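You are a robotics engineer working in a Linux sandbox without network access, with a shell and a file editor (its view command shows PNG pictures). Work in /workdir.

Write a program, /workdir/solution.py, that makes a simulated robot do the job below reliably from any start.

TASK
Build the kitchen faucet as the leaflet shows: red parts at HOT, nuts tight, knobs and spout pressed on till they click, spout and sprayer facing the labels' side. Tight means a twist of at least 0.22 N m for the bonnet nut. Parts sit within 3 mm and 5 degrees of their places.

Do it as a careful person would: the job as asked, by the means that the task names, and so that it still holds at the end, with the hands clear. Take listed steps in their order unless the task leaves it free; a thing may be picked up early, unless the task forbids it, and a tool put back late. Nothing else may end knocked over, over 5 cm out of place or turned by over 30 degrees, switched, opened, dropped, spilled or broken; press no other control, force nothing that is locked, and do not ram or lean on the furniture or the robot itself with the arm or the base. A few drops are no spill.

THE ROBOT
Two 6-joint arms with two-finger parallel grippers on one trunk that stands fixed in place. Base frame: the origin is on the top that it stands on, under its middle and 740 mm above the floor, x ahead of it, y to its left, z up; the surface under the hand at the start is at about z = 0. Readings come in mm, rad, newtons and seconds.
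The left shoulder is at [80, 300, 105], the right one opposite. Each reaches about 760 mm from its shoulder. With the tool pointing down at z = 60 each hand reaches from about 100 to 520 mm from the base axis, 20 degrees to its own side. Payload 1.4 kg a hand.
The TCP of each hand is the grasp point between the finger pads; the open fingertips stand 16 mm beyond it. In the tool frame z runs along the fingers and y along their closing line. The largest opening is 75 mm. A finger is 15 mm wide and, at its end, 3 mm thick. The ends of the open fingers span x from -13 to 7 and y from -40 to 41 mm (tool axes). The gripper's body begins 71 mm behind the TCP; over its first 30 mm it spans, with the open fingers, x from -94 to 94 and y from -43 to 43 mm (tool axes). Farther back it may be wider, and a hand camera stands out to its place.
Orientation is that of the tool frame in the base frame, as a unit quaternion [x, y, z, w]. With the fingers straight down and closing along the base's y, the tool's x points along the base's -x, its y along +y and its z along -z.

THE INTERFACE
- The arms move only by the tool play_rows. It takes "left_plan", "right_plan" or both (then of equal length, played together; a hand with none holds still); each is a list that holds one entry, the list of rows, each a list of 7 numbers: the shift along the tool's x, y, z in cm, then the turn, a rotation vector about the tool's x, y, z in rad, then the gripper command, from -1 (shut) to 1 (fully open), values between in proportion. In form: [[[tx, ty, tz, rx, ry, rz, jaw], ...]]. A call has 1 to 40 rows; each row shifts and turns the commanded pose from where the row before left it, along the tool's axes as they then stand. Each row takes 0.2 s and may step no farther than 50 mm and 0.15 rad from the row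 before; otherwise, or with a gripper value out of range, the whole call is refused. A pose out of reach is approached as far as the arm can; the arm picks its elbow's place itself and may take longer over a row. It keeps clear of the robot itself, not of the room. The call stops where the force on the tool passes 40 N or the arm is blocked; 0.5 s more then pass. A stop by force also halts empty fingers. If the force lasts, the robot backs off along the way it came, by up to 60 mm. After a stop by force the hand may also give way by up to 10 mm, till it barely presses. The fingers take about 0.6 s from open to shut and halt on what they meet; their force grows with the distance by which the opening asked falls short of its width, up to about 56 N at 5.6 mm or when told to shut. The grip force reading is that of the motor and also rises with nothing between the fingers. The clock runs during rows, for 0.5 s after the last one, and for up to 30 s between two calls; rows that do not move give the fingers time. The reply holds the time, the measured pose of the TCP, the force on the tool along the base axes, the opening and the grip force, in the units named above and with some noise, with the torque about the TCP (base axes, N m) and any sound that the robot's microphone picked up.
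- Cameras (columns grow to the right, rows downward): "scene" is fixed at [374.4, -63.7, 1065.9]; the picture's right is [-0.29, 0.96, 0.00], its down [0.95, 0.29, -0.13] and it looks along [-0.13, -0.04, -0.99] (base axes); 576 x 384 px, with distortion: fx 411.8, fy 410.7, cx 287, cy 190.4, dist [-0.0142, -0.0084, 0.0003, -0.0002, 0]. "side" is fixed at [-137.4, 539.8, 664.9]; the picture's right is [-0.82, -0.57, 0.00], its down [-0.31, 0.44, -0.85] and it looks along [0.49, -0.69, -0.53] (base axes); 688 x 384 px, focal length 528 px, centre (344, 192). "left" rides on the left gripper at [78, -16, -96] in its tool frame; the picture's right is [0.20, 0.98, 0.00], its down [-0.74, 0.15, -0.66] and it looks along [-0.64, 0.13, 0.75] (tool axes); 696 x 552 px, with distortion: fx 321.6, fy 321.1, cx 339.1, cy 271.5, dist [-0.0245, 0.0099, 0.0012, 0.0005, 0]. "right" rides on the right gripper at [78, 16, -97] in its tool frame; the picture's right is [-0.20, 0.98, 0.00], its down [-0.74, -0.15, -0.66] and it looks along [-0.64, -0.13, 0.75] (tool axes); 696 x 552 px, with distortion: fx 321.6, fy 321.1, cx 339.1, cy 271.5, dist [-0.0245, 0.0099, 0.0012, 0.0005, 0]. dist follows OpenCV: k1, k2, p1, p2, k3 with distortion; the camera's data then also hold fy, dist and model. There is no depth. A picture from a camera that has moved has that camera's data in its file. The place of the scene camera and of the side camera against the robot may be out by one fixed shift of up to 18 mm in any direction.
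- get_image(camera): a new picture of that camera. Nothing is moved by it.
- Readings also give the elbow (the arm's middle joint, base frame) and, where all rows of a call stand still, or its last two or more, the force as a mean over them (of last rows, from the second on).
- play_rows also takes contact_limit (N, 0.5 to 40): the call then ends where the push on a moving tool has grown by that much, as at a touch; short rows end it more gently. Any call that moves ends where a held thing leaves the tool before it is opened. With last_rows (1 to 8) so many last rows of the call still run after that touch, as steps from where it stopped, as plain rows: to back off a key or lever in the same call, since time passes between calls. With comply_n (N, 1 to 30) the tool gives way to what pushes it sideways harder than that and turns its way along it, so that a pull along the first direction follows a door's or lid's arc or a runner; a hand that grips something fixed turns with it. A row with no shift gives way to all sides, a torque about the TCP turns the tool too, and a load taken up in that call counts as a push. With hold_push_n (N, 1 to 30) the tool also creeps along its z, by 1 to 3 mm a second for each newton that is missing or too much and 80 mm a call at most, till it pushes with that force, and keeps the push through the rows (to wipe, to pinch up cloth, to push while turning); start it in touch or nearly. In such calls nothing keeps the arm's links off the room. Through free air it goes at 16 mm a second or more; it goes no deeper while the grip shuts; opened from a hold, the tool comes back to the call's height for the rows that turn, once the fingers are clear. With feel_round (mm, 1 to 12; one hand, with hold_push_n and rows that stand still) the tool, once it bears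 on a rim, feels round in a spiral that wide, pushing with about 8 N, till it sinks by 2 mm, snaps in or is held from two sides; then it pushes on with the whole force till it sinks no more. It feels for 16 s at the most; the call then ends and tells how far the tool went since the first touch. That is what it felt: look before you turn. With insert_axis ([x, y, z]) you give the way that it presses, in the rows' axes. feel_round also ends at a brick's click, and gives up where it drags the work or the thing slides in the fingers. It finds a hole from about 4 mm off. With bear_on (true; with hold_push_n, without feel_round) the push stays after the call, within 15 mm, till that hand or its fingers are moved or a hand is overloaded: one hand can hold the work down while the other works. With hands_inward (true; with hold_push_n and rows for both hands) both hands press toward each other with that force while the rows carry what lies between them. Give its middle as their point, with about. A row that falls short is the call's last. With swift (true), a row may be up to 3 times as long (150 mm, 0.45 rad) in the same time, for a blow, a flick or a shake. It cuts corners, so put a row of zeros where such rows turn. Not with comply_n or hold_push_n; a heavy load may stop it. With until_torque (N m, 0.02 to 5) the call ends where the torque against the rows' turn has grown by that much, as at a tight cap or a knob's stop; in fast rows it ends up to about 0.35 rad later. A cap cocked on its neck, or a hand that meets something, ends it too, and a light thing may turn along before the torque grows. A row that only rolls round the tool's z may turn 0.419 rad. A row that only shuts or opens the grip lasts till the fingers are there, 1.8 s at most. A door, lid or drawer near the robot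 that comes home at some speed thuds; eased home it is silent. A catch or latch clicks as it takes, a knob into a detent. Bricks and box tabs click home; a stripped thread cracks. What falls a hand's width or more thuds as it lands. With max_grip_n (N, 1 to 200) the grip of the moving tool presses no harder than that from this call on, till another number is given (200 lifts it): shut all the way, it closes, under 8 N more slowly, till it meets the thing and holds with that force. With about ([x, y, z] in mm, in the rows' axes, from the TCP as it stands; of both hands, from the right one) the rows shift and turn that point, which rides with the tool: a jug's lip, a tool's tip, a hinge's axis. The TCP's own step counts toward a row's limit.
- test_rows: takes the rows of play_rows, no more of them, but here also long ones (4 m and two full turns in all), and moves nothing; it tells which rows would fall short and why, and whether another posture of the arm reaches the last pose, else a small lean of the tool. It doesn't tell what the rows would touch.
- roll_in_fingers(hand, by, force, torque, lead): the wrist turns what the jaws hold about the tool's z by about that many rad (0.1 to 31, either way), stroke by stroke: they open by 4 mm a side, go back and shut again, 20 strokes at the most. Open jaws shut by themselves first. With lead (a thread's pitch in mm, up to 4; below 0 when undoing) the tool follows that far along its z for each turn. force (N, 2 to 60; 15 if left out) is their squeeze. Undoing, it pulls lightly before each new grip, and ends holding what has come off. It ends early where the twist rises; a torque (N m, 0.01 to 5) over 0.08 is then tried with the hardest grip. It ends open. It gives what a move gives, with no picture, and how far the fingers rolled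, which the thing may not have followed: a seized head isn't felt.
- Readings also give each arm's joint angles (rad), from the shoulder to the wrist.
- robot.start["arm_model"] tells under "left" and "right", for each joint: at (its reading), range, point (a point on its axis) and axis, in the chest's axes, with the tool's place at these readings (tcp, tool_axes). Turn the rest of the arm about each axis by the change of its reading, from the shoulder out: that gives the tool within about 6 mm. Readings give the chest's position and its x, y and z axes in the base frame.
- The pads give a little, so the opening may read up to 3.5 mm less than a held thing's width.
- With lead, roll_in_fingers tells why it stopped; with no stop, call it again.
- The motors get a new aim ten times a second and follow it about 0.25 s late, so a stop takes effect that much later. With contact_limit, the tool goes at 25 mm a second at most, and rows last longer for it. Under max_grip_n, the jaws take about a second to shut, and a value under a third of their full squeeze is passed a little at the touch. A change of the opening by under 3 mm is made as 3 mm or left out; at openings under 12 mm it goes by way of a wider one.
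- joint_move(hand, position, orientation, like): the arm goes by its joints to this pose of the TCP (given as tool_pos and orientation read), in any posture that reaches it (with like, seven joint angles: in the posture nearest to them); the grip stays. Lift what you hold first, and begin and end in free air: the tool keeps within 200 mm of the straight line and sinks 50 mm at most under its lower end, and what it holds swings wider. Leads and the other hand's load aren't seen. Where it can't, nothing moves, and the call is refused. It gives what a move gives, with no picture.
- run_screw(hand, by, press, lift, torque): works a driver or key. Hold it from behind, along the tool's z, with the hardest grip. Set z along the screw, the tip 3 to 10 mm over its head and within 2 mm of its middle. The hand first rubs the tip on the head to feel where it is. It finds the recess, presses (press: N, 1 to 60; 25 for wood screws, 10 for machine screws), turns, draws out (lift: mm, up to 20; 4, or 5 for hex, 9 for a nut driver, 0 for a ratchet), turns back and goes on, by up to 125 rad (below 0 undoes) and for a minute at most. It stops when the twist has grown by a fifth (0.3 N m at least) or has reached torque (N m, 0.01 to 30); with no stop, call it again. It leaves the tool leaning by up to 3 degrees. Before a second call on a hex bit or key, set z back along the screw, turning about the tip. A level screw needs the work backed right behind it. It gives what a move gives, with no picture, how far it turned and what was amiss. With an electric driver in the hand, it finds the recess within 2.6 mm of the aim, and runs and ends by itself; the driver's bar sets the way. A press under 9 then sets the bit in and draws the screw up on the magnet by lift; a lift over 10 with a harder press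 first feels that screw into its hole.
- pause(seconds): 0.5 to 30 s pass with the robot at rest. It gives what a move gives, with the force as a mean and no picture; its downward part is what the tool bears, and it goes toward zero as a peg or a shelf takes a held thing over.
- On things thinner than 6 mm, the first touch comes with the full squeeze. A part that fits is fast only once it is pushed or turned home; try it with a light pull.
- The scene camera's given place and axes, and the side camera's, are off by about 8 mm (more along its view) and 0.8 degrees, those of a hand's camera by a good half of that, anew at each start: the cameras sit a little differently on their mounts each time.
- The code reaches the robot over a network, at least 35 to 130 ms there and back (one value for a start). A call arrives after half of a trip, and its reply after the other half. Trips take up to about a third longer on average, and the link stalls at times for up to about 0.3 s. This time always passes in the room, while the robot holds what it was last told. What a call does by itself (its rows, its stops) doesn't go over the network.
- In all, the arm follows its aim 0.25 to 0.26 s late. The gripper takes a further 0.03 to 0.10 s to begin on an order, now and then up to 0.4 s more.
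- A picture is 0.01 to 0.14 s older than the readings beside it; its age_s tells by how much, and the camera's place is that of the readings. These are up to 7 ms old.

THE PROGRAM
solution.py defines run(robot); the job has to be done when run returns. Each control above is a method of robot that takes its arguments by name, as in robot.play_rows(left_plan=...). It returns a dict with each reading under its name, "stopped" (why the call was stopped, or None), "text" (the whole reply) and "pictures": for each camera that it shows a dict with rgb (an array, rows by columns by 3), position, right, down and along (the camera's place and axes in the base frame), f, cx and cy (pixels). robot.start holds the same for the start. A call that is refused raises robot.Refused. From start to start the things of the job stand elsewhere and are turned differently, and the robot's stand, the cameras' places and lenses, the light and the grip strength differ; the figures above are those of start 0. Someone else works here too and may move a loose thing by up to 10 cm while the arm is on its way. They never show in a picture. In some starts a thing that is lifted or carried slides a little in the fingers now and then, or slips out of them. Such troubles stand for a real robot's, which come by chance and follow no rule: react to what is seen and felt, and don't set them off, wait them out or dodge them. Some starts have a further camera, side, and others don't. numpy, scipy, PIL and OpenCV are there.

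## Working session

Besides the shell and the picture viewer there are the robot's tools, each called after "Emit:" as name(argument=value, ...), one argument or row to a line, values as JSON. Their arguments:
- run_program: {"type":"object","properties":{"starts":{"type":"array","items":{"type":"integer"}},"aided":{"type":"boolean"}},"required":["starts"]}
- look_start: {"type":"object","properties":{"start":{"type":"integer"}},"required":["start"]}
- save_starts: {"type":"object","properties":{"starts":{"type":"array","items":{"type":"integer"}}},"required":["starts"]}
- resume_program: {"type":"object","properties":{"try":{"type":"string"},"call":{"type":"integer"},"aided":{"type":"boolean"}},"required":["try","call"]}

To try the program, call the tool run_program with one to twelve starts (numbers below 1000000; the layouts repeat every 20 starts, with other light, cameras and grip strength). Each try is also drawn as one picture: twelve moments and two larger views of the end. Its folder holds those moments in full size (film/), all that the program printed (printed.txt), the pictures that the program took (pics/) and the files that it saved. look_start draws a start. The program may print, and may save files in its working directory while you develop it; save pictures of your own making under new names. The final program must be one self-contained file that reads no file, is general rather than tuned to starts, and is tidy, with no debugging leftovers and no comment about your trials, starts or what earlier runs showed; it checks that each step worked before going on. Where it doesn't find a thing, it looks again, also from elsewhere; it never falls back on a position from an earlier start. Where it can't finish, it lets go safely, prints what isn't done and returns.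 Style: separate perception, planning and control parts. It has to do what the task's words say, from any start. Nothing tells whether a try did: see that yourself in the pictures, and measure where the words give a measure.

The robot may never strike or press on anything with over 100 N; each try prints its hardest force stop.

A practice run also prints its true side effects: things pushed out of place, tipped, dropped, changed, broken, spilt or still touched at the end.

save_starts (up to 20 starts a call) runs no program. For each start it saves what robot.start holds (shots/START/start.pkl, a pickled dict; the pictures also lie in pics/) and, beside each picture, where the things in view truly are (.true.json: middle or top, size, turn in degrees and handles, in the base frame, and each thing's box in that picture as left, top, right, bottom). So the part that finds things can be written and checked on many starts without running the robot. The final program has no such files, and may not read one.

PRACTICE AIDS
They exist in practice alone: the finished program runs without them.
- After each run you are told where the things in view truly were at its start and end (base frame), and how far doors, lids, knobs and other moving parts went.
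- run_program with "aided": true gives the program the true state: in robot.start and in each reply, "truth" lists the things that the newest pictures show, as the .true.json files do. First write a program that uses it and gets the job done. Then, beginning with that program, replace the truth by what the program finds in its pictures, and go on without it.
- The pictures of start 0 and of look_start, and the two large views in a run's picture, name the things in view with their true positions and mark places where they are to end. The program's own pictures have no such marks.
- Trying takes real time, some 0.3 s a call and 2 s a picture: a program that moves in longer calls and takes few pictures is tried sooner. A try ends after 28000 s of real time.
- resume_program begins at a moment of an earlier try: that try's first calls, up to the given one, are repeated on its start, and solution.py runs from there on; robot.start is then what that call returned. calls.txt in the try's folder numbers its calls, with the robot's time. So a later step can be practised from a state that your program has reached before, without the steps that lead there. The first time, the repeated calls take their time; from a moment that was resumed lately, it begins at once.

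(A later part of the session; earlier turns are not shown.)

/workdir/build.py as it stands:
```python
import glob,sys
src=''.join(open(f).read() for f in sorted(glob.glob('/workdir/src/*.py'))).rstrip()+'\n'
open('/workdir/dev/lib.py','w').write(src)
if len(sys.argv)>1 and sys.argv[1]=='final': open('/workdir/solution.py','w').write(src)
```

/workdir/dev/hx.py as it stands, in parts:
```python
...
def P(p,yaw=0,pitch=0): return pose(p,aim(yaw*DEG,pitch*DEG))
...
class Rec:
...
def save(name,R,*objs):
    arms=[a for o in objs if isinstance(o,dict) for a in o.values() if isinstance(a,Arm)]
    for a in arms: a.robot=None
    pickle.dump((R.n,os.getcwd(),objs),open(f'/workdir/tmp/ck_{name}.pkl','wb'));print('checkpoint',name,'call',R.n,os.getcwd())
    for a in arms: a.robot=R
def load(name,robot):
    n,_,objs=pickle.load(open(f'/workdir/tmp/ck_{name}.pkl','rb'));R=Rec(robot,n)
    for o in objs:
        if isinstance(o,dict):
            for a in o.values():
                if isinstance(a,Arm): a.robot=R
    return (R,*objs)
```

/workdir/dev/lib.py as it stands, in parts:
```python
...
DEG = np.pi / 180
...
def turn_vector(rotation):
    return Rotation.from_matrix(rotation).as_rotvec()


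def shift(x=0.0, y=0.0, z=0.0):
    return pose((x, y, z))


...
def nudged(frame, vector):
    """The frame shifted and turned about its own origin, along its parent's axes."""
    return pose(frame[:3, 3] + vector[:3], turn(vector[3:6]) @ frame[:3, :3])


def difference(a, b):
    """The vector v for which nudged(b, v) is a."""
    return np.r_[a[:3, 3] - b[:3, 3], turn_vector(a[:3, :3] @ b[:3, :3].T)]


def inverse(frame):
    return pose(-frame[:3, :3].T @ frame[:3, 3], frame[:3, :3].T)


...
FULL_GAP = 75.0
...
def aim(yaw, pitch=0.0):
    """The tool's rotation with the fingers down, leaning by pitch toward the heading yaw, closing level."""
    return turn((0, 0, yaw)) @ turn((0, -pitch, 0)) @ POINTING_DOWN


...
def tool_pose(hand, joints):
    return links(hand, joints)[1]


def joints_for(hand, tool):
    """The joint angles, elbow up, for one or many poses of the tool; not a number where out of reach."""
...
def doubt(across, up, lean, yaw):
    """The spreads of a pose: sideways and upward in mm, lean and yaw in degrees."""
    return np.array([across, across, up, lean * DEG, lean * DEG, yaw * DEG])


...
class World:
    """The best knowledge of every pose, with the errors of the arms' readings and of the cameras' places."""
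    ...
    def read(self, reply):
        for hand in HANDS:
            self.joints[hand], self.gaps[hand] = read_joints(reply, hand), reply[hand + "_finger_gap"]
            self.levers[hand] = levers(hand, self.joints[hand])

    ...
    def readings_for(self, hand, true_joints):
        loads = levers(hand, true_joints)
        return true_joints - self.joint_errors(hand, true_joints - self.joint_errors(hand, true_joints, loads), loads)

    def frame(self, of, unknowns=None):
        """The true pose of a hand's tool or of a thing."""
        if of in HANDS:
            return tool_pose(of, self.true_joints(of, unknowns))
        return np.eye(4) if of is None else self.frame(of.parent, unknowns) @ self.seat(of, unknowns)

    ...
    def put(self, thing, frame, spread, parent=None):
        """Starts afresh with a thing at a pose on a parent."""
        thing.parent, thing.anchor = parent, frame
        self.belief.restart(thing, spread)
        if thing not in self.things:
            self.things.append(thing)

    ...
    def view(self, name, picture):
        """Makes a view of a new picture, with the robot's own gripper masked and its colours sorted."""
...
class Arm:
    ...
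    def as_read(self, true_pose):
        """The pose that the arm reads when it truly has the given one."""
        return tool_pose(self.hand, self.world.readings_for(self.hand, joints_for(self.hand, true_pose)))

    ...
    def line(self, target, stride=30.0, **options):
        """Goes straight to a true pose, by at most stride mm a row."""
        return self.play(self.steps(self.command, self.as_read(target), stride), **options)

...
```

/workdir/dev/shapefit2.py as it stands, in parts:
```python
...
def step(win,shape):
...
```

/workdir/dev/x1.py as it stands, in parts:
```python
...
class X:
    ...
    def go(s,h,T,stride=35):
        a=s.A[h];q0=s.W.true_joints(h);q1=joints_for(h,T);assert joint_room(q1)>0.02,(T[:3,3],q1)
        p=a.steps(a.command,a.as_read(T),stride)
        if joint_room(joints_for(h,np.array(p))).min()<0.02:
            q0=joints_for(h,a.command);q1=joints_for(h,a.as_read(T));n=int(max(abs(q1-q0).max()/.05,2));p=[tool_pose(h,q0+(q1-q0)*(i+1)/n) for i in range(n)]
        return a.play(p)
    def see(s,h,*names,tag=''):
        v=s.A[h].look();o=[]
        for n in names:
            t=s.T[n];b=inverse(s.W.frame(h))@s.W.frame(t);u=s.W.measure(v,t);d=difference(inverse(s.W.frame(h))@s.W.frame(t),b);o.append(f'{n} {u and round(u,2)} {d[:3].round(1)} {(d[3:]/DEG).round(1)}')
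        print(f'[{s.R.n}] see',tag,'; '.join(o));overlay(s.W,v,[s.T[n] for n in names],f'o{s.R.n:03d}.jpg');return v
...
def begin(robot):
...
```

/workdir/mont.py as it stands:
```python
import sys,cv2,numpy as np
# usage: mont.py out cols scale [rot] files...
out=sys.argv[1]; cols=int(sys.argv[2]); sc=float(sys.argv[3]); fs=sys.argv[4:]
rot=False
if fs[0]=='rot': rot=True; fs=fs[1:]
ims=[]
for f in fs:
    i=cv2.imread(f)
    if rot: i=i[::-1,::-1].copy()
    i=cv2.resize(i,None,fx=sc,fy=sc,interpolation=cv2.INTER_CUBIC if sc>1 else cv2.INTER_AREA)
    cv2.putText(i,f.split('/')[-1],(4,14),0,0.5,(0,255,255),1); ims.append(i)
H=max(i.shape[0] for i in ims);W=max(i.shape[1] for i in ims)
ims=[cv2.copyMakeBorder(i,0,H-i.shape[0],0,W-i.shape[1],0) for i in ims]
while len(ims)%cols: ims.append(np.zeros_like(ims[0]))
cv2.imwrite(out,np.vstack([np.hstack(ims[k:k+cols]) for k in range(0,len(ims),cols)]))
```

```bash
cd /workdir/runs/017_start0; python3 ../../mont.py ../../tmp/a.png 2 0.5 o230.jpg o234.jpg o238.jpg o242.jpg
```

```text
(no output)
```

View /workdir/tmp/a.png

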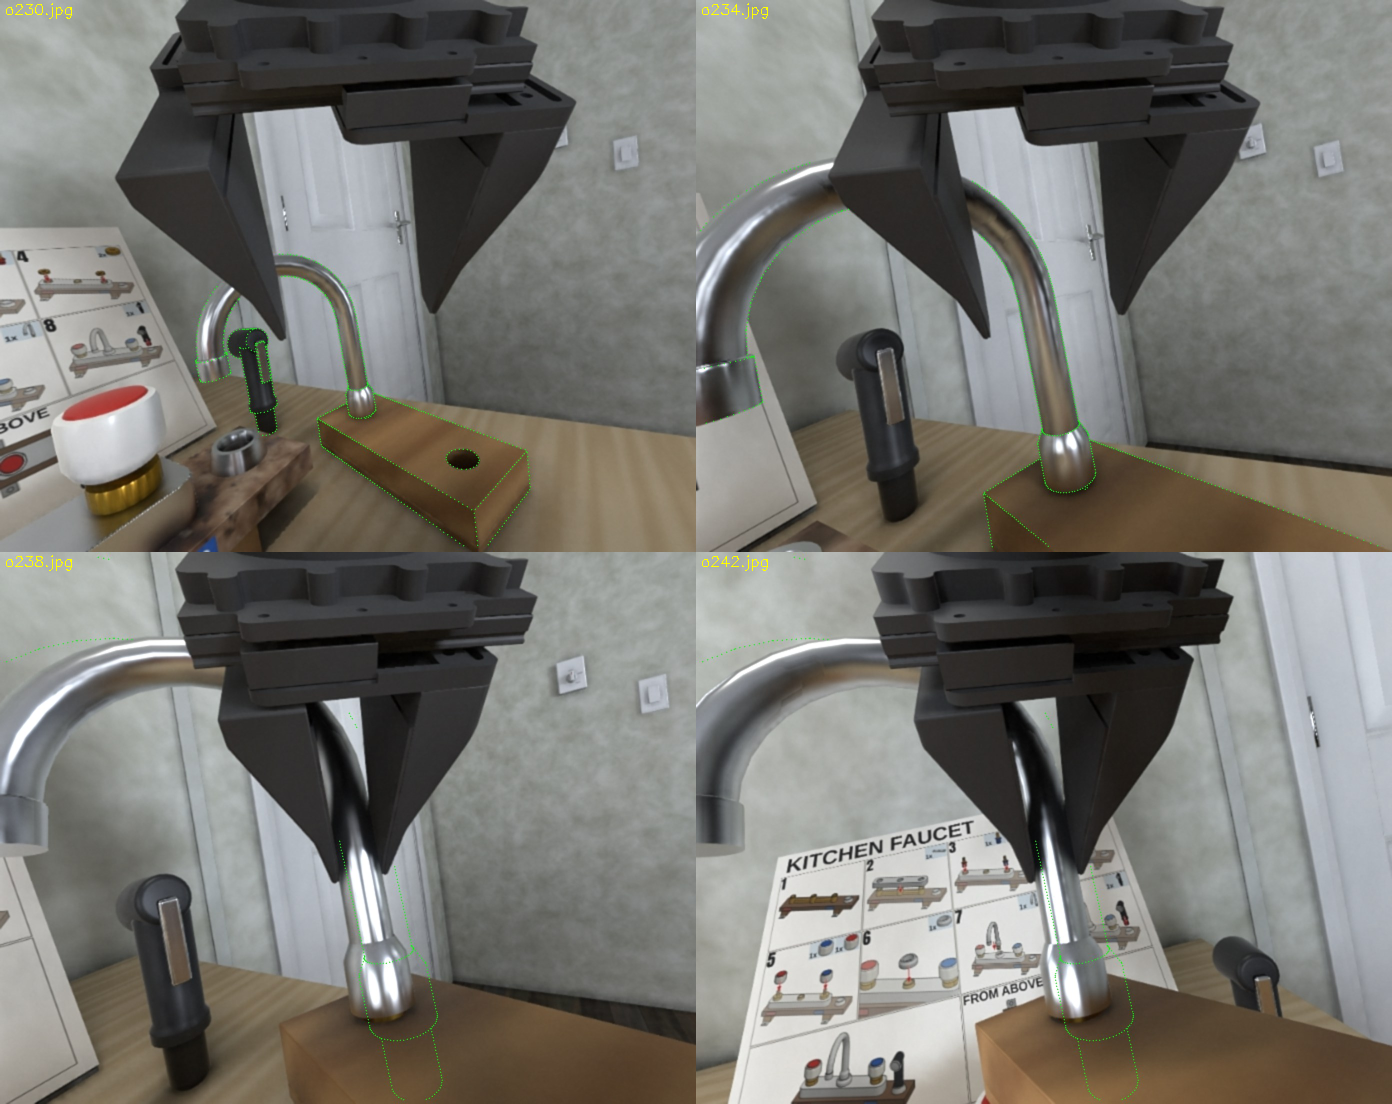

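```bash
cd /workdir
cat > solution.py <<'E'
import sys; sys.path.insert(0,'/workdir/dev')
from x1 import *
def run(robot):
    R=Rec(robot);W=World(robot.start);a=Arm(R,W,'left');h='left';rng=np.random.default_rng(1);D=[]
    def play(qs,tag):
        q0=W.joints[h].copy();c0=joints_for(h,a.command);ok=a.play(list(tool_pose(h,np.array(qs))));D.append((tag,c0,q0,np.array(qs),W.joints[h].copy(),ok))
    def to(T,n,tag):
        play(joints_for(h,np.array([nudged(a.command,difference(T,a.command)*(k+1)/n) for k in range(n)])),tag)
    to(P([380,296,150],0,12),3,'go')
    for i in range(14):
        T=P([rng.uniform(280,400),rng.uniform(200,400),rng.uniform(160,180)],rng.uniform(-30,30),rng.uniform(20,50))
        to(T,14,'go');q=joints_for(h,T);play(q+a.WIGGLE,'wig')
        d=[(0,0,-35),(0,0,-12),35*T[:3,2]][i%3];U=shift(*d)@T;to(U,[3,3,3,8,8,8][i%6],'down')
        for k in range(3):
            c=joints_for(h,a.command);play([c+0.7*(joints_for(h,U)-W.joints[h])],'fix')
        to(T,2,'up')
    pickle.dump(D,open('lag.pkl','wb'))
E
```

```text
(no output)
```

Emit:
run_program(
  starts=[0,21,42,63],
)

```text
start 0: the program ran to its end; ended at 151 s after 99 calls; force stops 0; side effects: none; picture: runs/018_start0/film.png
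truly, at the start (base frame, mm): deck plate middle [219.0, -155.0, 13.0], turned 130.0 degrees; red cartridge middle [63.0, -55.0, 27.0], turned 13.0 degrees; blue cartridge middle [349.0, 22.0, 27.0], turned -97.0 degrees; spout ring middle [233.0, -355.0, 8.0], turned -36.0 degrees; side sprayer middle [457.0, -458.0, 60.0], turned 77.0 degrees; bonnet nut middle [249.0, 62.0, 6.0], turned -86.0 degrees; red knob middle [441.0, -144.0, 19.0], turned -178.0 degrees; bonnet nut middle [363.0, 127.0, 6.0], turned -76.0 degrees; blue knob middle [452.0, 14.0, 19.0], turned 61.0 degrees; spout middle [352.0, -420.0, 101.0], turned 162.0 degrees; panel cover middle [345.0, 245.0, 30.0], turned -180.0 degrees; cover rest middle [345.0, 245.0, 9.0], turned -90.0 degrees; faucet leaflet middle [615.0, -228.0, 133.0], turned -91.0 degrees; parts holder middle [281.0, -461.0, 15.0], turned -108.0 degrees; panel leaflet middle [614.0, 520.0, 133.0], turned -90.0 degrees
truly, at the end (base frame, mm): deck plate middle [219.0, -155.0, 13.0], turned 130.0 degrees; red cartridge middle [63.0, -55.0, 27.0], turned 13.0 degrees; blue cartridge middle [349.0, 22.0, 27.0], turned -97.0 degrees; spout ring middle [233.0, -355.0, 8.0], turned -36.0 degrees; side sprayer middle [457.0, -458.0, 60.0], turned 77.0 degrees; bonnet nut middle [249.0, 62.0, 6.0], turned -86.0 degrees; red knob middle [441.0, -144.0, 19.0], turned -178.0 degrees; bonnet nut middle [363.0, 127.0, 6.0], turned -76.0 degrees; blue knob middle [452.0, 14.0, 19.0], turned 61.0 degrees; spout middle [352.0, -420.0, 101.0], turned 162.0 degrees; panel cover middle [345.0, 245.0, 30.0], turned -180.0 degrees; cover rest middle [345.0, 245.0, 9.0], turned -90.0 degrees; faucet leaflet middle [615.0, -228.0, 133.0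], turned -91.0 degrees; parts holder middle [281.0, -461.0, 15.0], turned -108.0 degrees; panel leaflet middle [614.0, 520.0, 133.0], turned -90.0 degrees

start 21: the program ran to its end; ended at 150 s after 99 calls; force stops 0; side effects: none; picture: runs/018_start21/film.png
truly, at the start (base frame, mm): deck plate middle [294.0, -220.0, 13.0], turned -97.0 degrees; red cartridge middle [228.0, -32.0, 27.0], turned -85.0 degrees; blue cartridge middle [173.0, 104.0, 27.0], turned -179.0 degrees; spout ring middle [247.0, -477.0, 8.0], turned 165.0 degrees; side sprayer middle [167.0, -465.0, 60.0], turned 69.0 degrees; bonnet nut middle [192.0, -113.0, 6.0], turned 23.0 degrees; red knob middle [450.0, -18.0, 19.0], turned 15.0 degrees; bonnet nut middle [169.0, -44.0, 6.0], turned 59.0 degrees; blue knob middle [529.0, 84.0, 19.0], turned -4.0 degrees; spout middle [422.0, -382.0, 101.0], turned -161.0 degrees; panel cover middle [345.0, 245.0, 30.0], turned -180.0 degrees; cover rest middle [345.0, 245.0, 9.0], turned -90.0 degrees; faucet leaflet middle [606.0, -306.0, 133.0], turned -90.0 degrees; parts holder middle [390.0, -458.0, 15.0], turned -71.0 degrees; panel leaflet middle [614.0, 520.0, 133.0], turned -90.0 degrees
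truly, at the end (base frame, mm): deck plate middle [294.0, -220.0, 13.0], turned -97.0 degrees; red cartridge middle [228.0, -32.0, 27.0], turned -85.0 degrees; blue cartridge middle [173.0, 104.0, 27.0], turned -179.0 degrees; spout ring middle [247.0, -477.0, 8.0], turned 165.0 degrees; side sprayer middle [167.0, -465.0, 60.0], turned 69.0 degrees; bonnet nut middle [192.0, -113.0, 6.0], turned 23.0 degrees; red knob middle [450.0, -18.0, 19.0], turned 15.0 degrees; bonnet nut middle [169.0, -44.0, 6.0], turned 59.0 degrees; blue knob middle [529.0, 84.0, 19.0], turned -4.0 degrees; spout middle [422.0, -382.0, 101.0], turned -161.0 degrees; panel cover middle [345.0, 245.0, 30.0], turned -180.0 degrees; cover rest middle [345.0, 245.0, 9.0], turned -90.0 degrees; faucet leaflet middle [606.0, -306.0, 133.0], turned -90.0 degrees; parts holder middle [390.0, -458.0, 15.0], turned -71.0 degrees; panel leaflet middle [614.0, 520.0, 133.0], turned -90.0 degrees

start 42: the program ran to its end; ended at 152 s after 99 calls; force stops 0; side effects: none; picture: runs/018_start42/film.png
truly, at the start (base frame, mm): deck plate middle [207.0, -86.0, 13.0], turned -91.0 degrees; red cartridge middle [272.0, -175.0, 27.0], turned -4.0 degrees; blue cartridge middle [500.0, 38.0, 27.0], turned 62.0 degrees; spout ring middle [228.0, -394.0, 8.0], turned -53.0 degrees; side sprayer middle [329.0, -431.0, 60.0], turned -169.0 degrees; bonnet nut middle [83.0, 9.0, 6.0], turned -129.0 degrees; red knob middle [444.0, 139.0, 19.0], turned -117.0 degrees; bonnet nut middle [220.0, 124.0, 6.0], turned -86.0 degrees; blue knob middle [573.0, 193.0, 19.0], turned 135.0 degrees; spout middle [429.0, -284.0, 101.0], turned 175.0 degrees; panel cover middle [345.0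, 345.0, 30.0], turned -180.0 degrees; parts holder middle [369.0, -340.0, 15.0], turned -95.0 degrees; cover rest middle [345.0, 345.0, 9.0], turned -90.0 degrees; faucet leaflet middle [595.0, -216.0, 133.0], turned -85.0 degrees; panel leaflet middle [614.0, 620.0, 133.0], turned -90.0 degrees
truly, at the end (base frame, mm): deck plate middle [207.0, -86.0, 13.0], turned -91.0 degrees; red cartridge middle [272.0, -175.0, 27.0], turned -4.0 degrees; blue cartridge middle [500.0, 38.0, 27.0], turned 62.0 degrees; spout ring middle [228.0, -394.0, 8.0], turned -53.0 degrees; side sprayer middle [329.0, -431.0, 60.0], turned -169.0 degrees; bonnet nut middle [83.0, 9.0, 6.0], turned -129.0 degrees; red knob middle [444.0, 139.0, 19.0], turned -117.0 degrees; bonnet nut middle [220.0, 124.0, 6.0], turned -86.0 degrees; blue knob middle [573.0, 193.0, 19.0], turned 135.0 degrees; spout middle [429.0, -284.0, 101.0], turned 175.0 degrees; parts holder middle [369.0, -340.0, 15.0], turned -95.0 degrees; panel cover middle [345.0, 345.0, 30.0], turned -180.0 degrees; cover rest middle [345.0, 345.0, 9.0], turned -90.0 degrees; faucet leaflet middle [595.0, -216.0, 133.0], turned -85.0 degrees

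start 63: the program ran to its end; ended at 145 s after 99 calls; force stops 0; side effects: none; picture: runs/018_start63/film.png
truly, at the start (base frame, mm): deck plate middle [183.0, -95.0, 13.0], turned -136.0 degrees; red cartridge middle [355.0, 224.0, 27.0], turned 99.0 degrees; blue cartridge middle [210.0, 213.0, 27.0], turned -21.0 degrees; spout ring middle [195.0, -291.0, 8.0], turned 132.0 degrees; side sprayer middle [289.0, -357.0, 60.0], turned 148.0 degrees; bonnet nut middle [274.0, 262.0, 6.0], turned 23.0 degrees; red knob middle [316.0, 120.0, 19.0], turned 88.0 degrees; bonnet nut middle [191.0, 156.0, 6.0], turned -161.0 degrees; blue knob middle [440.0, 251.0, 19.0], turned 20.0 degrees; spout middle [387.0, -250.0, 100.0], turned -178.0 degrees; parts holder middle [334.0, -313.0, 15.0], turned -88.0 degrees; panel cover middle [295.0, 395.0, 30.0], turned -180.0 degrees; cover rest middle [295.0, 395.0, 9.0], turned -90.0 degrees; faucet leaflet middle [564.0, -47.0, 133.0], turned -90.0 degrees; panel leaflet middle [564.0, 670.0, 133.0], turned -90.0 degrees
truly, at the end (base frame, mm): deck plate middle [183.0, -95.0, 13.0], turned -136.0 degrees; red cartridge middle [355.0, 224.0, 27.0], turned 99.0 degrees; blue cartridge middle [210.0, 213.0, 27.0], turned -21.0 degrees; spout ring middle [195.0, -291.0, 8.0], turned 132.0 degrees; side sprayer middle [289.0, -357.0, 60.0], turned 148.0 degrees; bonnet nut middle [274.0, 262.0, 6.0], turned 23.0 degrees; red knob middle [316.0, 120.0, 19.0], turned 88.0 degrees; bonnet nut middle [191.0, 156.0, 6.0], turned -161.0 degrees; blue knob middle [440.0, 251.0, 19.0], turned 20.0 degrees; spout middle [387.0, -250.0, 100.0], turned -178.0 degrees; parts holder middle [334.0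, -313.0, 15.0], turned -88.0 degrees; panel cover middle [295.0, 395.0, 30.0], turned -180.0 degrees; cover rest middle [295.0, 395.0, 9.0], turned -90.0 degrees; faucet leaflet middle [564.0, -47.0, 133.0], turned -90.0 degrees
```

```bash
cd /workdir; ls runs; cat > tmp/lag.py <<'E'
import sys,glob,pickle;sys.path.insert(0,'/workdir/dev')
from hx import *
import matplotlib;matplotlib.use('Agg');import matplotlib.pyplot as plt
fs=sorted(glob.glob('runs/018*/lag.pkl'));fig,ax=plt.subplots(len(fs),6,figsize=(18,3*len(fs)))
for i,f in enumerate(fs):
    D=pickle.load(open(f,'rb'));print(f,all(d[5] for d in D))
    for tag,c in dict(go='k',wig='g',down='r',fix='b',up='m').items():
        x=np.array([d[3][-1]-d[2] for d in D if d[0]==tag])*1e3;y=np.array([d[3][-1]-d[4] for d in D if d[0]==tag])*1e3
        for j in range(6): ax[i,j].plot(np.clip(x[:,j],-70,70),y[:,j],c+'.');ax[i,j].grid(True);ax[i,j].set_ylim(-25,25)
plt.tight_layout();plt.savefig('tmp/a.png',dpi=80)
E
python3 tmp/lag.py
```

```text
002_start3
003_start3
004_start0
005_start0
008_start0
009_start0
009_start7
010_start0
011_start0
012_start0
013_start0
014_start0
015_start0
016_start0
017_start0
018_start0
018_start21
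018_start42
018_start63Traceback (most recent call last):
  File "/workdir/tmp/lag.py", line 3, in <module>
    import matplotlib;matplotlib.use('Agg');import matplotlib.pyplot as plt
    ^^^^^^^^^^^^^^^^^
ModuleNotFoundError: No module named 'matplotlib'
```

```bash
cd /workdir; cat > tmp/lag.py <<'E'
import sys,glob,pickle;sys.path.insert(0,'/workdir/dev')
from hx import *
fs=sorted(glob.glob('runs/018*/lag.pkl'));im=np.full((200*len(fs),6*240,3),255,np.uint8)
for i,f in enumerate(fs):
    D=pickle.load(open(f,'rb'));print(f,all(d[5] for d in D))
    for j in range(6):
        cv2.rectangle(im,(240*j,200*i),(240*j+240,200*i+200),(0,0,0))
        for v in (-20,-10,0,10,20): cv2.line(im,(240*j,200*i+100-4*v),(240*j+240,200*i+100-4*v),(200,200,200))
        cv2.line(im,(240*j+120,200*i),(240*j+120,200*i+200),(200,200,200))
    for tag,c in dict(go=(0,0,0),wig=(0,170,0),down=(0,0,255),fix=(255,0,0),up=(255,0,255)).items():
        x=np.array([d[3][-1]-d[2] for d in D if d[0]==tag])*1e3;y=np.array([d[3][-1]-d[4] for d in D if d[0]==tag])*1e3
        for j in range(6):
            for a,b in zip(np.clip(x[:,j],-58,58),np.clip(y[:,j],-24,24)): cv2.circle(im,(int(240*j+120+2*a),int(200*i+100-4*b)),2,c,-1)
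        if tag=='wig': print('wig',y.mean(0),y.std(0))
cv2.imwrite('tmp/a.png',im)
E
python3 tmp/lag.py
```

```text
runs/018_start0/lag.pkl True
wig [-2.47 -0.27 -1.42  1.55 -2.16  0.66] [2.38 2.14 2.89 1.9  2.43 2.15]
runs/018_start21/lag.pkl True
wig [-1.3  -0.6  -2.58  3.4  -2.69  1.05] [2.23 2.68 3.37 3.01 2.12 2.16]
runs/018_start42/lag.pkl True
wig [-1.96 -0.45 -1.99  3.65 -1.57  1.89] [1.64 1.83 2.95 3.77 2.25 1.62]
runs/018_start63/lag.pkl True
wig [-2.38 -0.48 -1.82  2.83 -2.8   2.13] [1.5  1.96 2.55 2.74 1.56 2.87]
```

View /workdir/tmp/a.png

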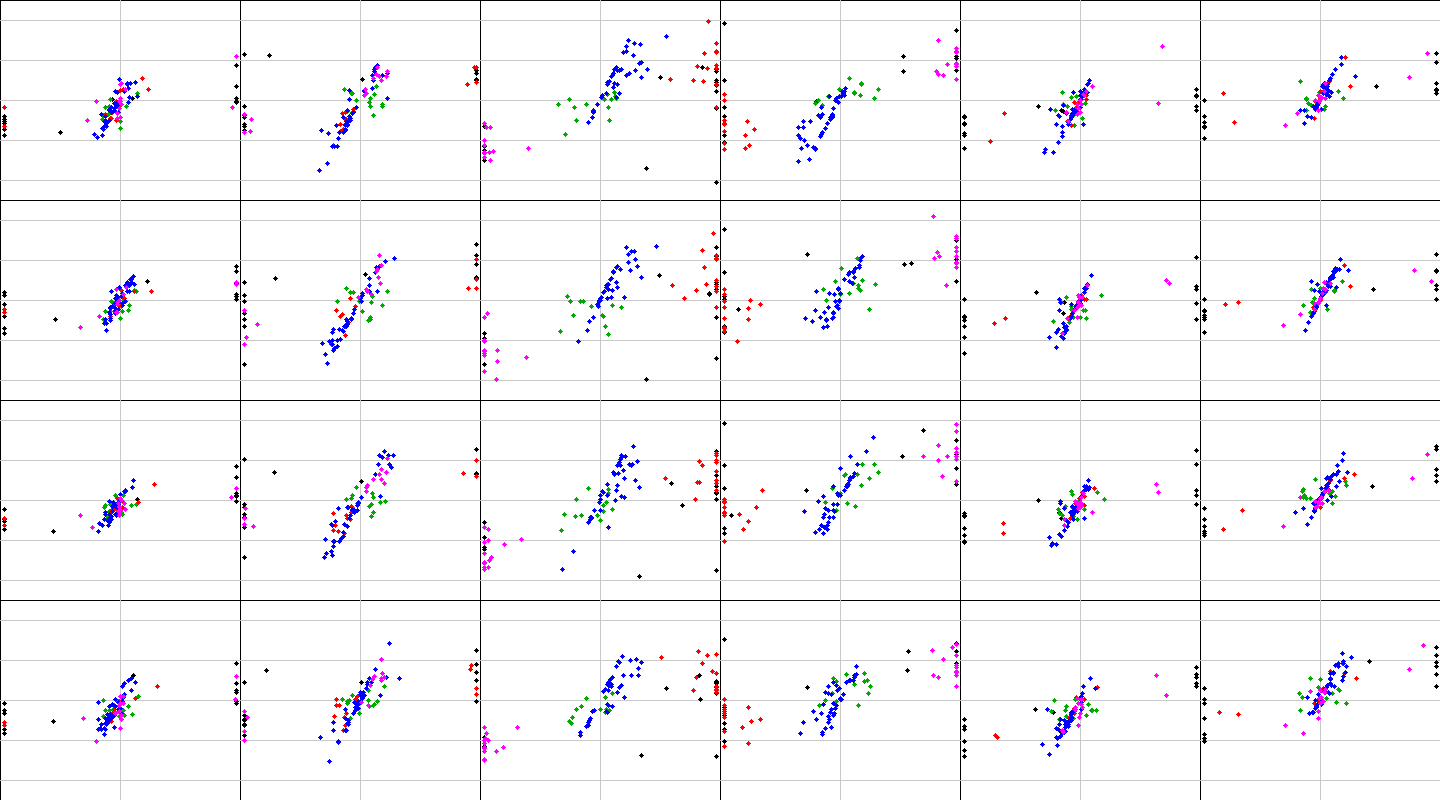

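```bash
cd /workdir && cat > src/60_arm.py <<'E'


# ======================================================================================
# Control: one arm
# ======================================================================================

def between(start, end, stride):
    """Poses on the straight way to the end, a row apart."""
    change = difference(end, start)
    count = int(np.ceil(max(np.linalg.norm(change[:3]) / stride, np.linalg.norm(change[3:]) / 0.14, 1e-6)))
    return [nudged(start, change * (k + 1) / count) for k in range(count)]


class Arm:
    """Turns true poses into rows, and feeds the readings and pictures to the world."""
    WIGGLE = np.outer([16, -13, 10, -7, 4, -2, 0], [1, 1, -1, 1, 1, 1]) * 1e-3
    DRAG = np.array([3, 5, 9, 8, 4, 4]) * 1e-3

    def __init__(self, robot, world, hand):
        self.robot, self.world, self.hand = robot, world, hand
        self.command, self.opening, self.reply = self.reading(), FULL_GAP, robot.start
        self.trim = np.zeros(6)

    def reading(self):
        return tool_pose(self.hand, self.world.joints[self.hand])

    def pose(self):
        return self.world.frame(self.hand)

    def gap(self):
        return self.world.gaps[self.hand]

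    def force(self):
        return np.array(self.reply.get(self.hand + "_mean force", self.reply[self.hand + "_force"]))

    def aims(self, true_pose):
        """The joint angles to ask for, so that the arm comes to rest at a true pose."""
        return self.world.readings_for(self.hand, joints_for(self.hand, true_pose)) + self.trim

    def miss(self, true_pose):
        return self.aims(true_pose) - self.trim - self.world.joints[self.hand]

    def play(self, poses, **options):
        """Sends commanded poses as rows; tells whether the arm got to the end."""
        jaw = float(np.clip(2 * self.opening / FULL_GAP - 1, -1, 1))
        for first in range(0, len(poses), 40):
            way = [self.command] + list(poses[first:first + 40])
            steps = [inverse(a) @ b for a, b in zip(way, way[1:])]
            rows = [[*map(float, step[:3, 3] / 10), *map(float, turn_vector(step[:3, :3])), jaw] for step in steps]
            self.reply = self.robot.play_rows(**{self.hand + "_plan": [rows]}, **options)
            self.world.read(self.reply)
            self.command = way[-1]
            if "on the row's line" in self.reply["text"]:
                passed = [p for a, b in zip(way, way[1:]) for p in between(a, b, 0.25)]
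                self.command = min(passed, key=lambda p: np.linalg.norm((p - self.reading())[:3, 3]))
            elif self.reply["stopped"]:
                self.command = self.reading()
            if self.reply["stopped"]:
                return False
        return True

    def line(self, target, stride=30.0, **options):
        """Goes straight to a true pose, by at most stride mm a row, leading the joints against their friction."""
        aims = self.aims(target)
        lead = self.DRAG * np.clip(self.miss(target) / 0.02, -1, 1)
        return self.play(between(self.command, tool_pose(self.hand, aims + lead), stride), **options)

    def settle(self, target, tolerance=1.0, tries=3):
        """Comes to rest at a true pose in free air. A fading wiggle frees the joints from their friction."""
        for _ in range(tries):
            wiggle = list(tool_pose(self.hand, self.aims(target) + self.WIGGLE))
            if not self.play(between(self.command, wiggle[0], 30.0) + wiggle[1:]):
                return False
            self.trim += 0.6 * self.miss(target)
            if np.linalg.norm(difference(self.pose(), target) * [1, 1, 0.5, 50, 50, 50]) < tolerance:
                break
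        return True

    def set_opening(self, opening, force=200.0):
        self.opening = opening
        return self.play([self.command], max_grip_n=force)

    def picture(self):
        return self.robot.get_image(camera=self.hand)["pictures"][self.hand]

    def look(self):
        return self.world.view(self.hand, self.picture())
E
python3 build.py
python3 - <<'E'
s=open('/workdir/dev/x1.py').read()
s=s.replace("p=a.steps(a.command,a.as_read(T),stride)","p=between(a.command,tool_pose(h,a.aims(T)),stride)").replace("q1=joints_for(h,a.as_read(T))","q1=a.aims(T)")
open('/workdir/dev/x1.py','w').write(s)
E
cat > solution.py <<'E'
import sys; sys.path.insert(0,'/workdir/dev')
from x1 import *
def run(robot):
    x=begin(robot);R,W,A,T=x.R,x.W,x.A,x.T;r='right';a=A[r]
    def tr(): print('    truth',[(t['centre'],t['tilt'],t['yaw']) for t in R.truth if t['name'] in('spout','parts holder')])
    x.go(r,P([250,-230,200],-20,40));x.go(r,P([230,-340,170],-50,45));x.see(r,'holder','spout','sprayer');tr()
    G=lambda back:W.frame(T['spout'])@pose([0,0,88],aim((-52+108)*DEG,50*DEG))@shift(z=-back)
    a.opening=60;x.go(r,G(90));x.see(r,'holder','spout');a.settle(G(50),tries=1);x.see(r,'holder','spout');a.line(G(0),12);print('at',difference(a.pose(),G(0))[:3]);x.see(r,'holder','spout');a.settle(G(0));print('at',difference(a.pose(),G(0))[:3],a.trim*1e3)
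    print(W.frame(T['spout']));save('pull',R,W,A,T)
    a.set_opening(0,200);print('gap',a.gap());W.put(T['spout'],inverse(a.pose())@W.frame(T['spout']),doubt(1.5,1.5,2,2),r);x.see(r,'spout','holder');tr()
    p=a.pose();ax=W.frame(T['spout'])[:3,2]
    for d in (6,12,18,24,36,50):
        a.line(shift(*d*ax)@p,3);x.see(r,'spout');print(d,difference(a.pose(),p)[:3],difference(a.pose(),p)[3:]/DEG,a.force());tr()
    save('pulled',R,W,A,T)
E
```

```text
(no output)
```

Emit:
run_program(
  starts=[0],
  aided=true,
)

```text
start 0: the program ran to its end; ended at 46 s after 47 calls; force stops 0; side effects: faucet spout is still touched; picture: runs/019_start0/film.png
truly, at the start (base frame, mm): deck plate middle [219.0, -155.0, 13.0], turned 130.0 degrees; red cartridge middle [63.0, -55.0, 27.0], turned 13.0 degrees; blue cartridge middle [349.0, 22.0, 27.0], turned -97.0 degrees; spout ring middle [233.0, -355.0, 8.0], turned -36.0 degrees; side sprayer middle [457.0, -458.0, 60.0], turned 77.0 degrees; bonnet nut middle [249.0, 62.0, 6.0], turned -86.0 degrees; red knob middle [441.0, -144.0, 19.0], turned -178.0 degrees; bonnet nut middle [363.0, 127.0, 6.0], turned -76.0 degrees; blue knob middle [452.0, 14.0, 19.0], turned 61.0 degrees; spout middle [352.0, -420.0, 101.0], turned 162.0 degrees; panel cover middle [345.0, 245.0, 30.0], turned -180.0 degrees; cover rest middle [345.0, 245.0, 9.0], turned -90.0 degrees; faucet leaflet middle [615.0, -228.0, 133.0], turned -91.0 degrees; parts holder middle [281.0, -461.0, 15.0], turned -108.0 degrees; panel leaflet middle [614.0, 520.0, 133.0], turned -90.0 degrees
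truly, at the end (base frame, mm): deck plate middle [219.0, -155.0, 13.0], turned 130.0 degrees; red cartridge middle [63.0, -55.0, 27.0], turned 13.0 degrees; blue cartridge middle [349.0, 22.0, 27.0], turned -97.0 degrees; spout ring middle [233.0, -355.0, 8.0], turned -36.0 degrees; side sprayer middle [457.0, -458.0, 60.0], turned 77.0 degrees; bonnet nut middle [249.0, 62.0, 6.0], turned -86.0 degrees; red knob middle [441.0, -144.0, 19.0], turned -178.0 degrees; bonnet nut middle [363.0, 127.0, 6.0], turned -76.0 degrees; blue knob middle [452.0, 14.0, 19.0], turned 61.0 degrees; spout middle [372.0, -439.0, 130.0], turned 141.0 degrees; parts holder middle [271.0, -454.0, 58.0], turned -117.0 degrees; panel cover middle [345.0, 245.0, 30.0], turned -180.0 degrees; cover rest middle [345.0, 245.0, 9.0], turned -90.0 degrees; panel leaflet middle [614.0, 520.0, 133.0], turned -90.0 degrees; faucet leaflet middle [615.0, -228.0, 133.0], turned -91.0 degrees
right mount 0.92510986328125
[8] see  body 0.74 [ 3.2 -7.2  4.8] [1.4 0.9 1.9]
[10] see  body 0.78 [-2.4 -0.4 -0.2] [-0.1  0.1 -0. ]
left mount 0.9449259894234794
[18] see  body 0.7 [-8.5 -2.  -2.2] [ 0.6 -1.2 -1.3]
[20] see  body 0.72 [-1.6  5.   2.1] [-0.4  0.  -0.3]
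[24] see  holder 0.89 [-1.8  0.5  2. ] [-0.   0.1 -0.4]; spout 0.78 [-0.9  1.4  0.3] [ 0.6 -0.1 -0.6]; sprayer 0.74 [-2.4  1.5  1.9] [-0.1 -0.   0. ]
    truth [([352.0, -420.0, 101.0], 1, 162.0), ([281.0, -461.0, 15.0], 0, -108.0)]
[26] see  holder 0.9 [ 1.2 -0.8 -0.2] [ 0.1  0.1 -0.1]; spout 0.77 [-0.8 -0.  -0.1] [-0.  -0.3 -0.4]
[28] see  holder 0.6 [-0.1  0.  -0.2] [-0.  -0.  -0.1]; spout 0.22 [0. 0. 0.] [0. 0. 0.]
at [ 2.2 -0.6  2.5]
[30] see  holder 0.16 [0. 0. 0.] [0. 0. 0.]; spout 0.12 [0. 0. 0.] [0. 0. 0.]
at [0.89 0.66 0.23] [-5.33  0.25  2.52  4.76  0.65 -1.33]
[[  -0.31    0.95    0.01  335.09]
 [  -0.95   -0.31    0.02 -478.03]
 [   0.02   -0.01    1.      7.59]
 [   0.      0.      0.      1.  ]]
checkpoint pull call 33 /workdir/runs/019_start0
gap 18.1
[35] see  spout 0.27 [0. 0. 0.] [0. 0. 0.]; holder 0.05 [0. 0. 0.] [0. 0. 0.]
    truth [([383.0, -444.0, 101.0], 8, 141.0), ([287.0, -462.0, 23.0], 6, -117.0)]
[37] see  spout 0.31 [0. 0. 0.] [0. 0. 0.]
6 [-1.44  1.17  0.51] [ 0.39  0.49 -0.12] [ 0.   0.1 -3.2]
    truth [([382.0, -443.0, 101.0], 8, 141.0), ([285.0, -460.0, 24.0], 6, -117.0)]
[39] see  spout 0.3 [0. 0. 0.] [0. 0. 0.]
12 [-5.23  2.49  1.74] [ 0.99  1.91 -0.17] [-0.5  0.5 -2.8]
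    truth [([378.0, -441.0, 101.0], 10, 141.0), ([279.0, -458.0, 26.0], 8, -117.0)]
[41] see  spout 0.33 [0. 0. 0.] [0. 0. 0.]
18 [-9.09  4.72  2.6 ] [ 1.71  3.36 -0.17] [ 2.2 -0.1 -4.2]
    truth [([374.0, -439.0, 101.0], 12, 141.0), ([273.0, -455.0, 29.0], 10, -117.0)]
[43] see  spout 0.34 [0. 0. 0.] [0. 0. 0.]
24 [-10.01   5.2    6.89] [1.85 3.64 0.  ] [-0.2  0.1 -4.5]
    truth [([373.0, -439.0, 105.0], 12, 141.0), ([272.0, -454.0, 33.0], 10, -117.0)]
[45] see  spout 0.24 [0. 0. 0.] [0. 0. 0.]
36 [-10.89   5.02  19.66] [ 1.93  3.67 -0.06] [-0.3  0.  -4.4]
    truth [([372.0, -439.0, 118.0], 12, 141.0), ([271.0, -454.0, 46.0], 10, -117.0)]
[47] see  spout 0.24 [0. 0. 0.] [0. 0. 0.]
50 [-10.31   5.13  31.78] [ 2.04  3.9  -0.06] [ 0.1 -0.7 -5.6]
    truth [([372.0, -439.0, 130.0], 12, 141.0), ([271.0, -454.0, 58.0], 10, -117.0)]
checkpoint pulled call 47 /workdir/runs/019_start0
```

```bash
cd /workdir/runs/019_start0; python3 ../../mont.py ../../tmp/a.png 2 0.5 o026.jpg o028.jpg o030.jpg o035.jpg
```

```text
(no output)
```

View /workdir/tmp/a.png

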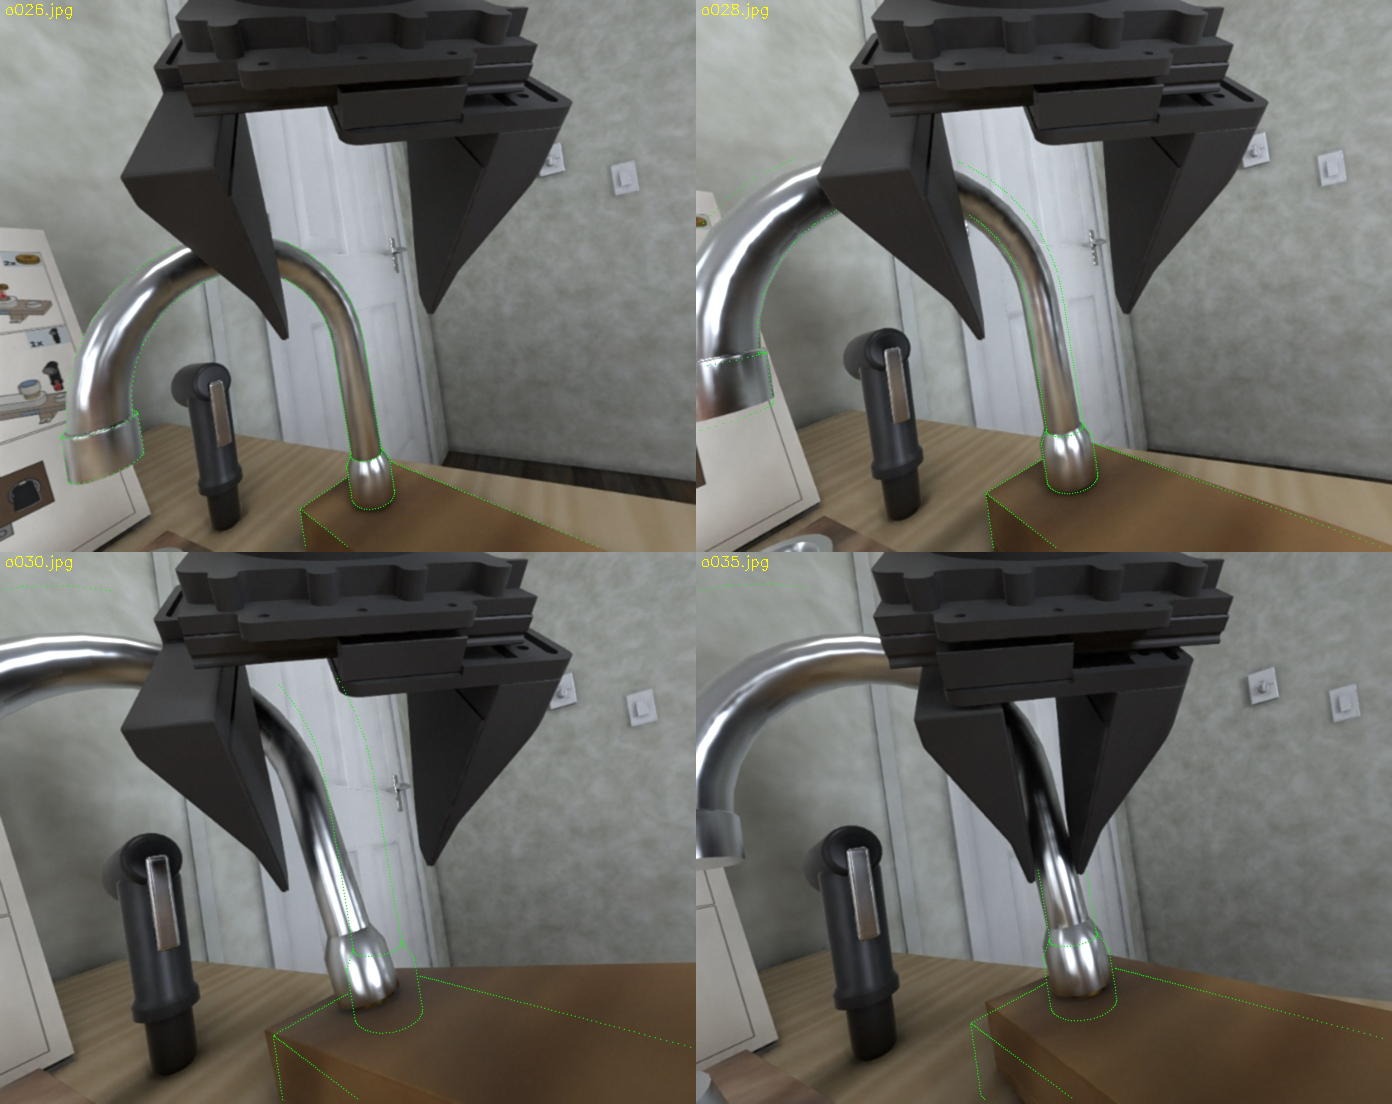

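```bash
cd /workdir && cat > solution.py <<'E'
import sys; sys.path.insert(0,'/workdir/dev')
from x1 import *
def jac(h,q):
    T=tool_pose(h,q+np.vstack([np.zeros(6),1e-5*np.eye(6)]));J=np.array([difference(t,T[0])/1e-5 for t in T[1:]]).T;J[:3]/=1000;return J
def run(robot):
    R=Rec(robot);W=World(robot.start);h='left';a=Arm(R,W,h);x=X(R,W,{h:a},{});D=[]
    def rec(t):
        q=W.joints[h];lag=joints_for(h,a.command)-q;tau=-jac(h,q).T@np.r_[a.force(),a.reply[h+'_wrist_torque']];D.append((t,lag,tau,q))
        if t[0]!='p' or t[-2:]=='30': print(t,'lag',(lag*1e3).round(),'tau',tau,'F',a.force(),a.reading()[:3,3].round(1))
    a.opening=0;x.go(h,P([330,250,160],0,15))
    for yaw,pitch,p in ((-90,5,[120,110]),(-50,40,[150,130]),(-115,50,[130,90])):
        x.go(h,P(p+[140],yaw,pitch));a.line(P(p+[45],yaw,pitch));a.line(P(p+[-10],yaw,pitch),5,contact_limit=3);rec('touch');c=a.command
        for d in range(3,34,3):
            if not a.play([shift(z=-d)@c]*3): break
            rec(f'p{d}')
            if a.force()[2]>26: rec('max');break
        a.play([c]*3);rec('back')
        a.play([c]*10,hold_push_n=20,insert_axis=[float(v) for v in -c[2,:3]]);rec('hold')
        a.play([c]*3);rec('after');a.play([c]*3);rec('after')
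        a.play([shift(z=k*15)@c for k in range(1,8)]);q=joints_for(h,a.command);a.play(list(tool_pose(h,q+a.WIGGLE)));rec('up');print('   offset',difference(a.reading(),a.command)*[1,1,1,57,57,57]);a.command=a.reading()
    pickle.dump(D,open('k.pkl','wb'))
E
```

```text
(no output)
```

Emit:
run_program(
  starts=[0],
)

```text
start 0: the program ran to its end; ended at 80 s after 55 calls; force stops 0; side effects: none; picture: runs/020_start0/film.png
truly, at the start (base frame, mm): deck plate middle [219.0, -155.0, 13.0], turned 130.0 degrees; red cartridge middle [63.0, -55.0, 27.0], turned 13.0 degrees; blue cartridge middle [349.0, 22.0, 27.0], turned -97.0 degrees; spout ring middle [233.0, -355.0, 8.0], turned -36.0 degrees; side sprayer middle [457.0, -458.0, 60.0], turned 77.0 degrees; bonnet nut middle [249.0, 62.0, 6.0], turned -86.0 degrees; red knob middle [441.0, -144.0, 19.0], turned -178.0 degrees; bonnet nut middle [363.0, 127.0, 6.0], turned -76.0 degrees; blue knob middle [452.0, 14.0, 19.0], turned 61.0 degrees; spout middle [352.0, -420.0, 101.0], turned 162.0 degrees; panel cover middle [345.0, 245.0, 30.0], turned -180.0 degrees; cover rest middle [345.0, 245.0, 9.0], turned -90.0 degrees; faucet leaflet middle [615.0, -228.0, 133.0], turned -91.0 degrees; parts holder middle [281.0, -461.0, 15.0], turned -108.0 degrees; panel leaflet middle [614.0, 520.0, 133.0], turned -90.0 degrees
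truly, at the end (base frame, mm): deck plate middle [219.0, -155.0, 13.0], turned 130.0 degrees; red cartridge middle [63.0, -55.0, 27.0], turned 13.0 degrees; blue cartridge middle [349.0, 22.0, 27.0], turned -97.0 degrees; spout ring middle [233.0, -355.0, 8.0], turned -36.0 degrees; side sprayer middle [457.0, -458.0, 60.0], turned 77.0 degrees; bonnet nut middle [249.0, 62.0, 6.0], turned -86.0 degrees; red knob middle [441.0, -144.0, 19.0], turned -178.0 degrees; bonnet nut middle [363.0, 127.0, 6.0], turned -76.0 degrees; blue knob middle [452.0, 14.0, 19.0], turned 61.0 degrees; spout middle [352.0, -420.0, 101.0], turned 162.0 degrees; faucet leaflet middle [615.0, -228.0, 133.0], turned -91.0 degrees; parts holder middle [281.0, -461.0, 15.0], turned -108.0 degrees; cover rest middle [345.0, 245.0, 9.0], turned -90.0 degrees; panel cover middle [345.0, 245.0, 30.0], turned -180.0 degrees
left hand out of reach, approached as far as the arm can: row 1 (row 1: the arm would meet the robot's body; short by 3.0 mm and 0.0 rad)
  [31] >> left hand out of reach, approached as far as the arm can: row 1 (row 1: the arm would meet the robot's body; short by 3.0 mm and 0.0 rad)
  [32] >> left hand out of reach, approached as far as the arm can: row 1 (row 1: the arm would meet the robot's body; short by 3.0 mm and 0.0 rad)
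p30 lag [   6.  261.  475. -699.   -4.   25.] tau [ 0.04  0.13  1.    0.28 -0.07  0.21] F [-0.6 -1.9  3. ] [150.6 121.8  94.9]
back lag [   9.   94.  491. -576.    2.   20.] tau [-0.18 -0.16 -0.49 -0.2   0.11 -0.  ] F [ 0.54  0.7  -1.26] [149.  127.5 119.4]
  [35] >> left hand out of reach, approached as far as the arm can: row 6 (row 6: the arm would meet the robot's body; short by 0.0 mm and 0.0 rad)
hold lag [  14.  111.  373. -453.    5.   34.] tau [-0.11  0.12  0.74  0.23  0.04  0.14] F [ 0.26 -1.1   2.14] [149.8 122.   93.6]
after lag [  14.  112.  372. -452.    5.   34.] tau [-0.1   0.12  0.97  0.35  0.04  0.21] F [ 0.09 -1.98  2.61] [149.8 122.   93.5]
after lag [  14.  112.  372. -452.    4.   34.] tau [-0.04  0.18  1.12  0.36  0.    0.2 ] F [-0.18 -1.97  3.17] [149.7 122.   93.5]
up lag [  10.  -89.  409. -305.    7.   13.] tau [-0.12 -0.29 -0.4   0.    0.07 -0.03] F [ 1.1 -0.4 -1.4] [149.6 128.5 192. ]
   offset [-1.59  0.23 95.95 -0.96 -0.17  0.23]
  [42] >> stopped in row 8 (left hand): the force on the tool changed by as much as was asked; the commanded pose now lies on the row's line, as far along as the tool got
touch lag [ 2.  4.  1. -7.  6. -1.] tau [-0.17  0.04  0.1   0.04  0.12 -0.02] F [0.7 0.4 0.2] [130.6  89.6  21.3]
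max lag [ -26.   48.   49. -115.  -33.   11.] tau [-1.72  3.68  3.65 -0.88 -0.74  0.35] F [ 2.08 18.78 27.3 ] [129.8  90.1  18.1]
back lag [-13.   1.  -6.  -3. -18.   3.] tau [-0.25 -0.02  0.21  0.19  0.15 -0.04] F [ 1.36 -0.39 -0.57] [129.1  90.3  21. ]
hold lag [-21. -10. -14.   9. -29.  11.] tau [-1.22  2.59  2.77 -0.45 -0.45  0.19] F [ 1.86 12.43 18.77] [128.3  91.   18.5]
after lag [-21. -10. -14.   9. -29.  11.] tau [-1.44  2.9   3.13 -0.52 -0.49  0.26] F [ 2.28 14.03 21.17] [128.3  91.   18.5]
after lag [-21. -10. -14.   9. -29.  11.] tau [-1.47  2.94  3.28 -0.43 -0.49  0.24] F [ 2.52 13.68 21.22] [128.3  91.   18.5]
up lag [ -8.   3. -71.  61.  -4.  -8.] tau [-0.06  0.06  0.31  0.15 -0.05  0.  ] F [ 0.5 -0.5  0.6] [130.4  90.7 108.5]
   offset [ -0.2    2.   -17.8    0.01   0.11   0.09]
```

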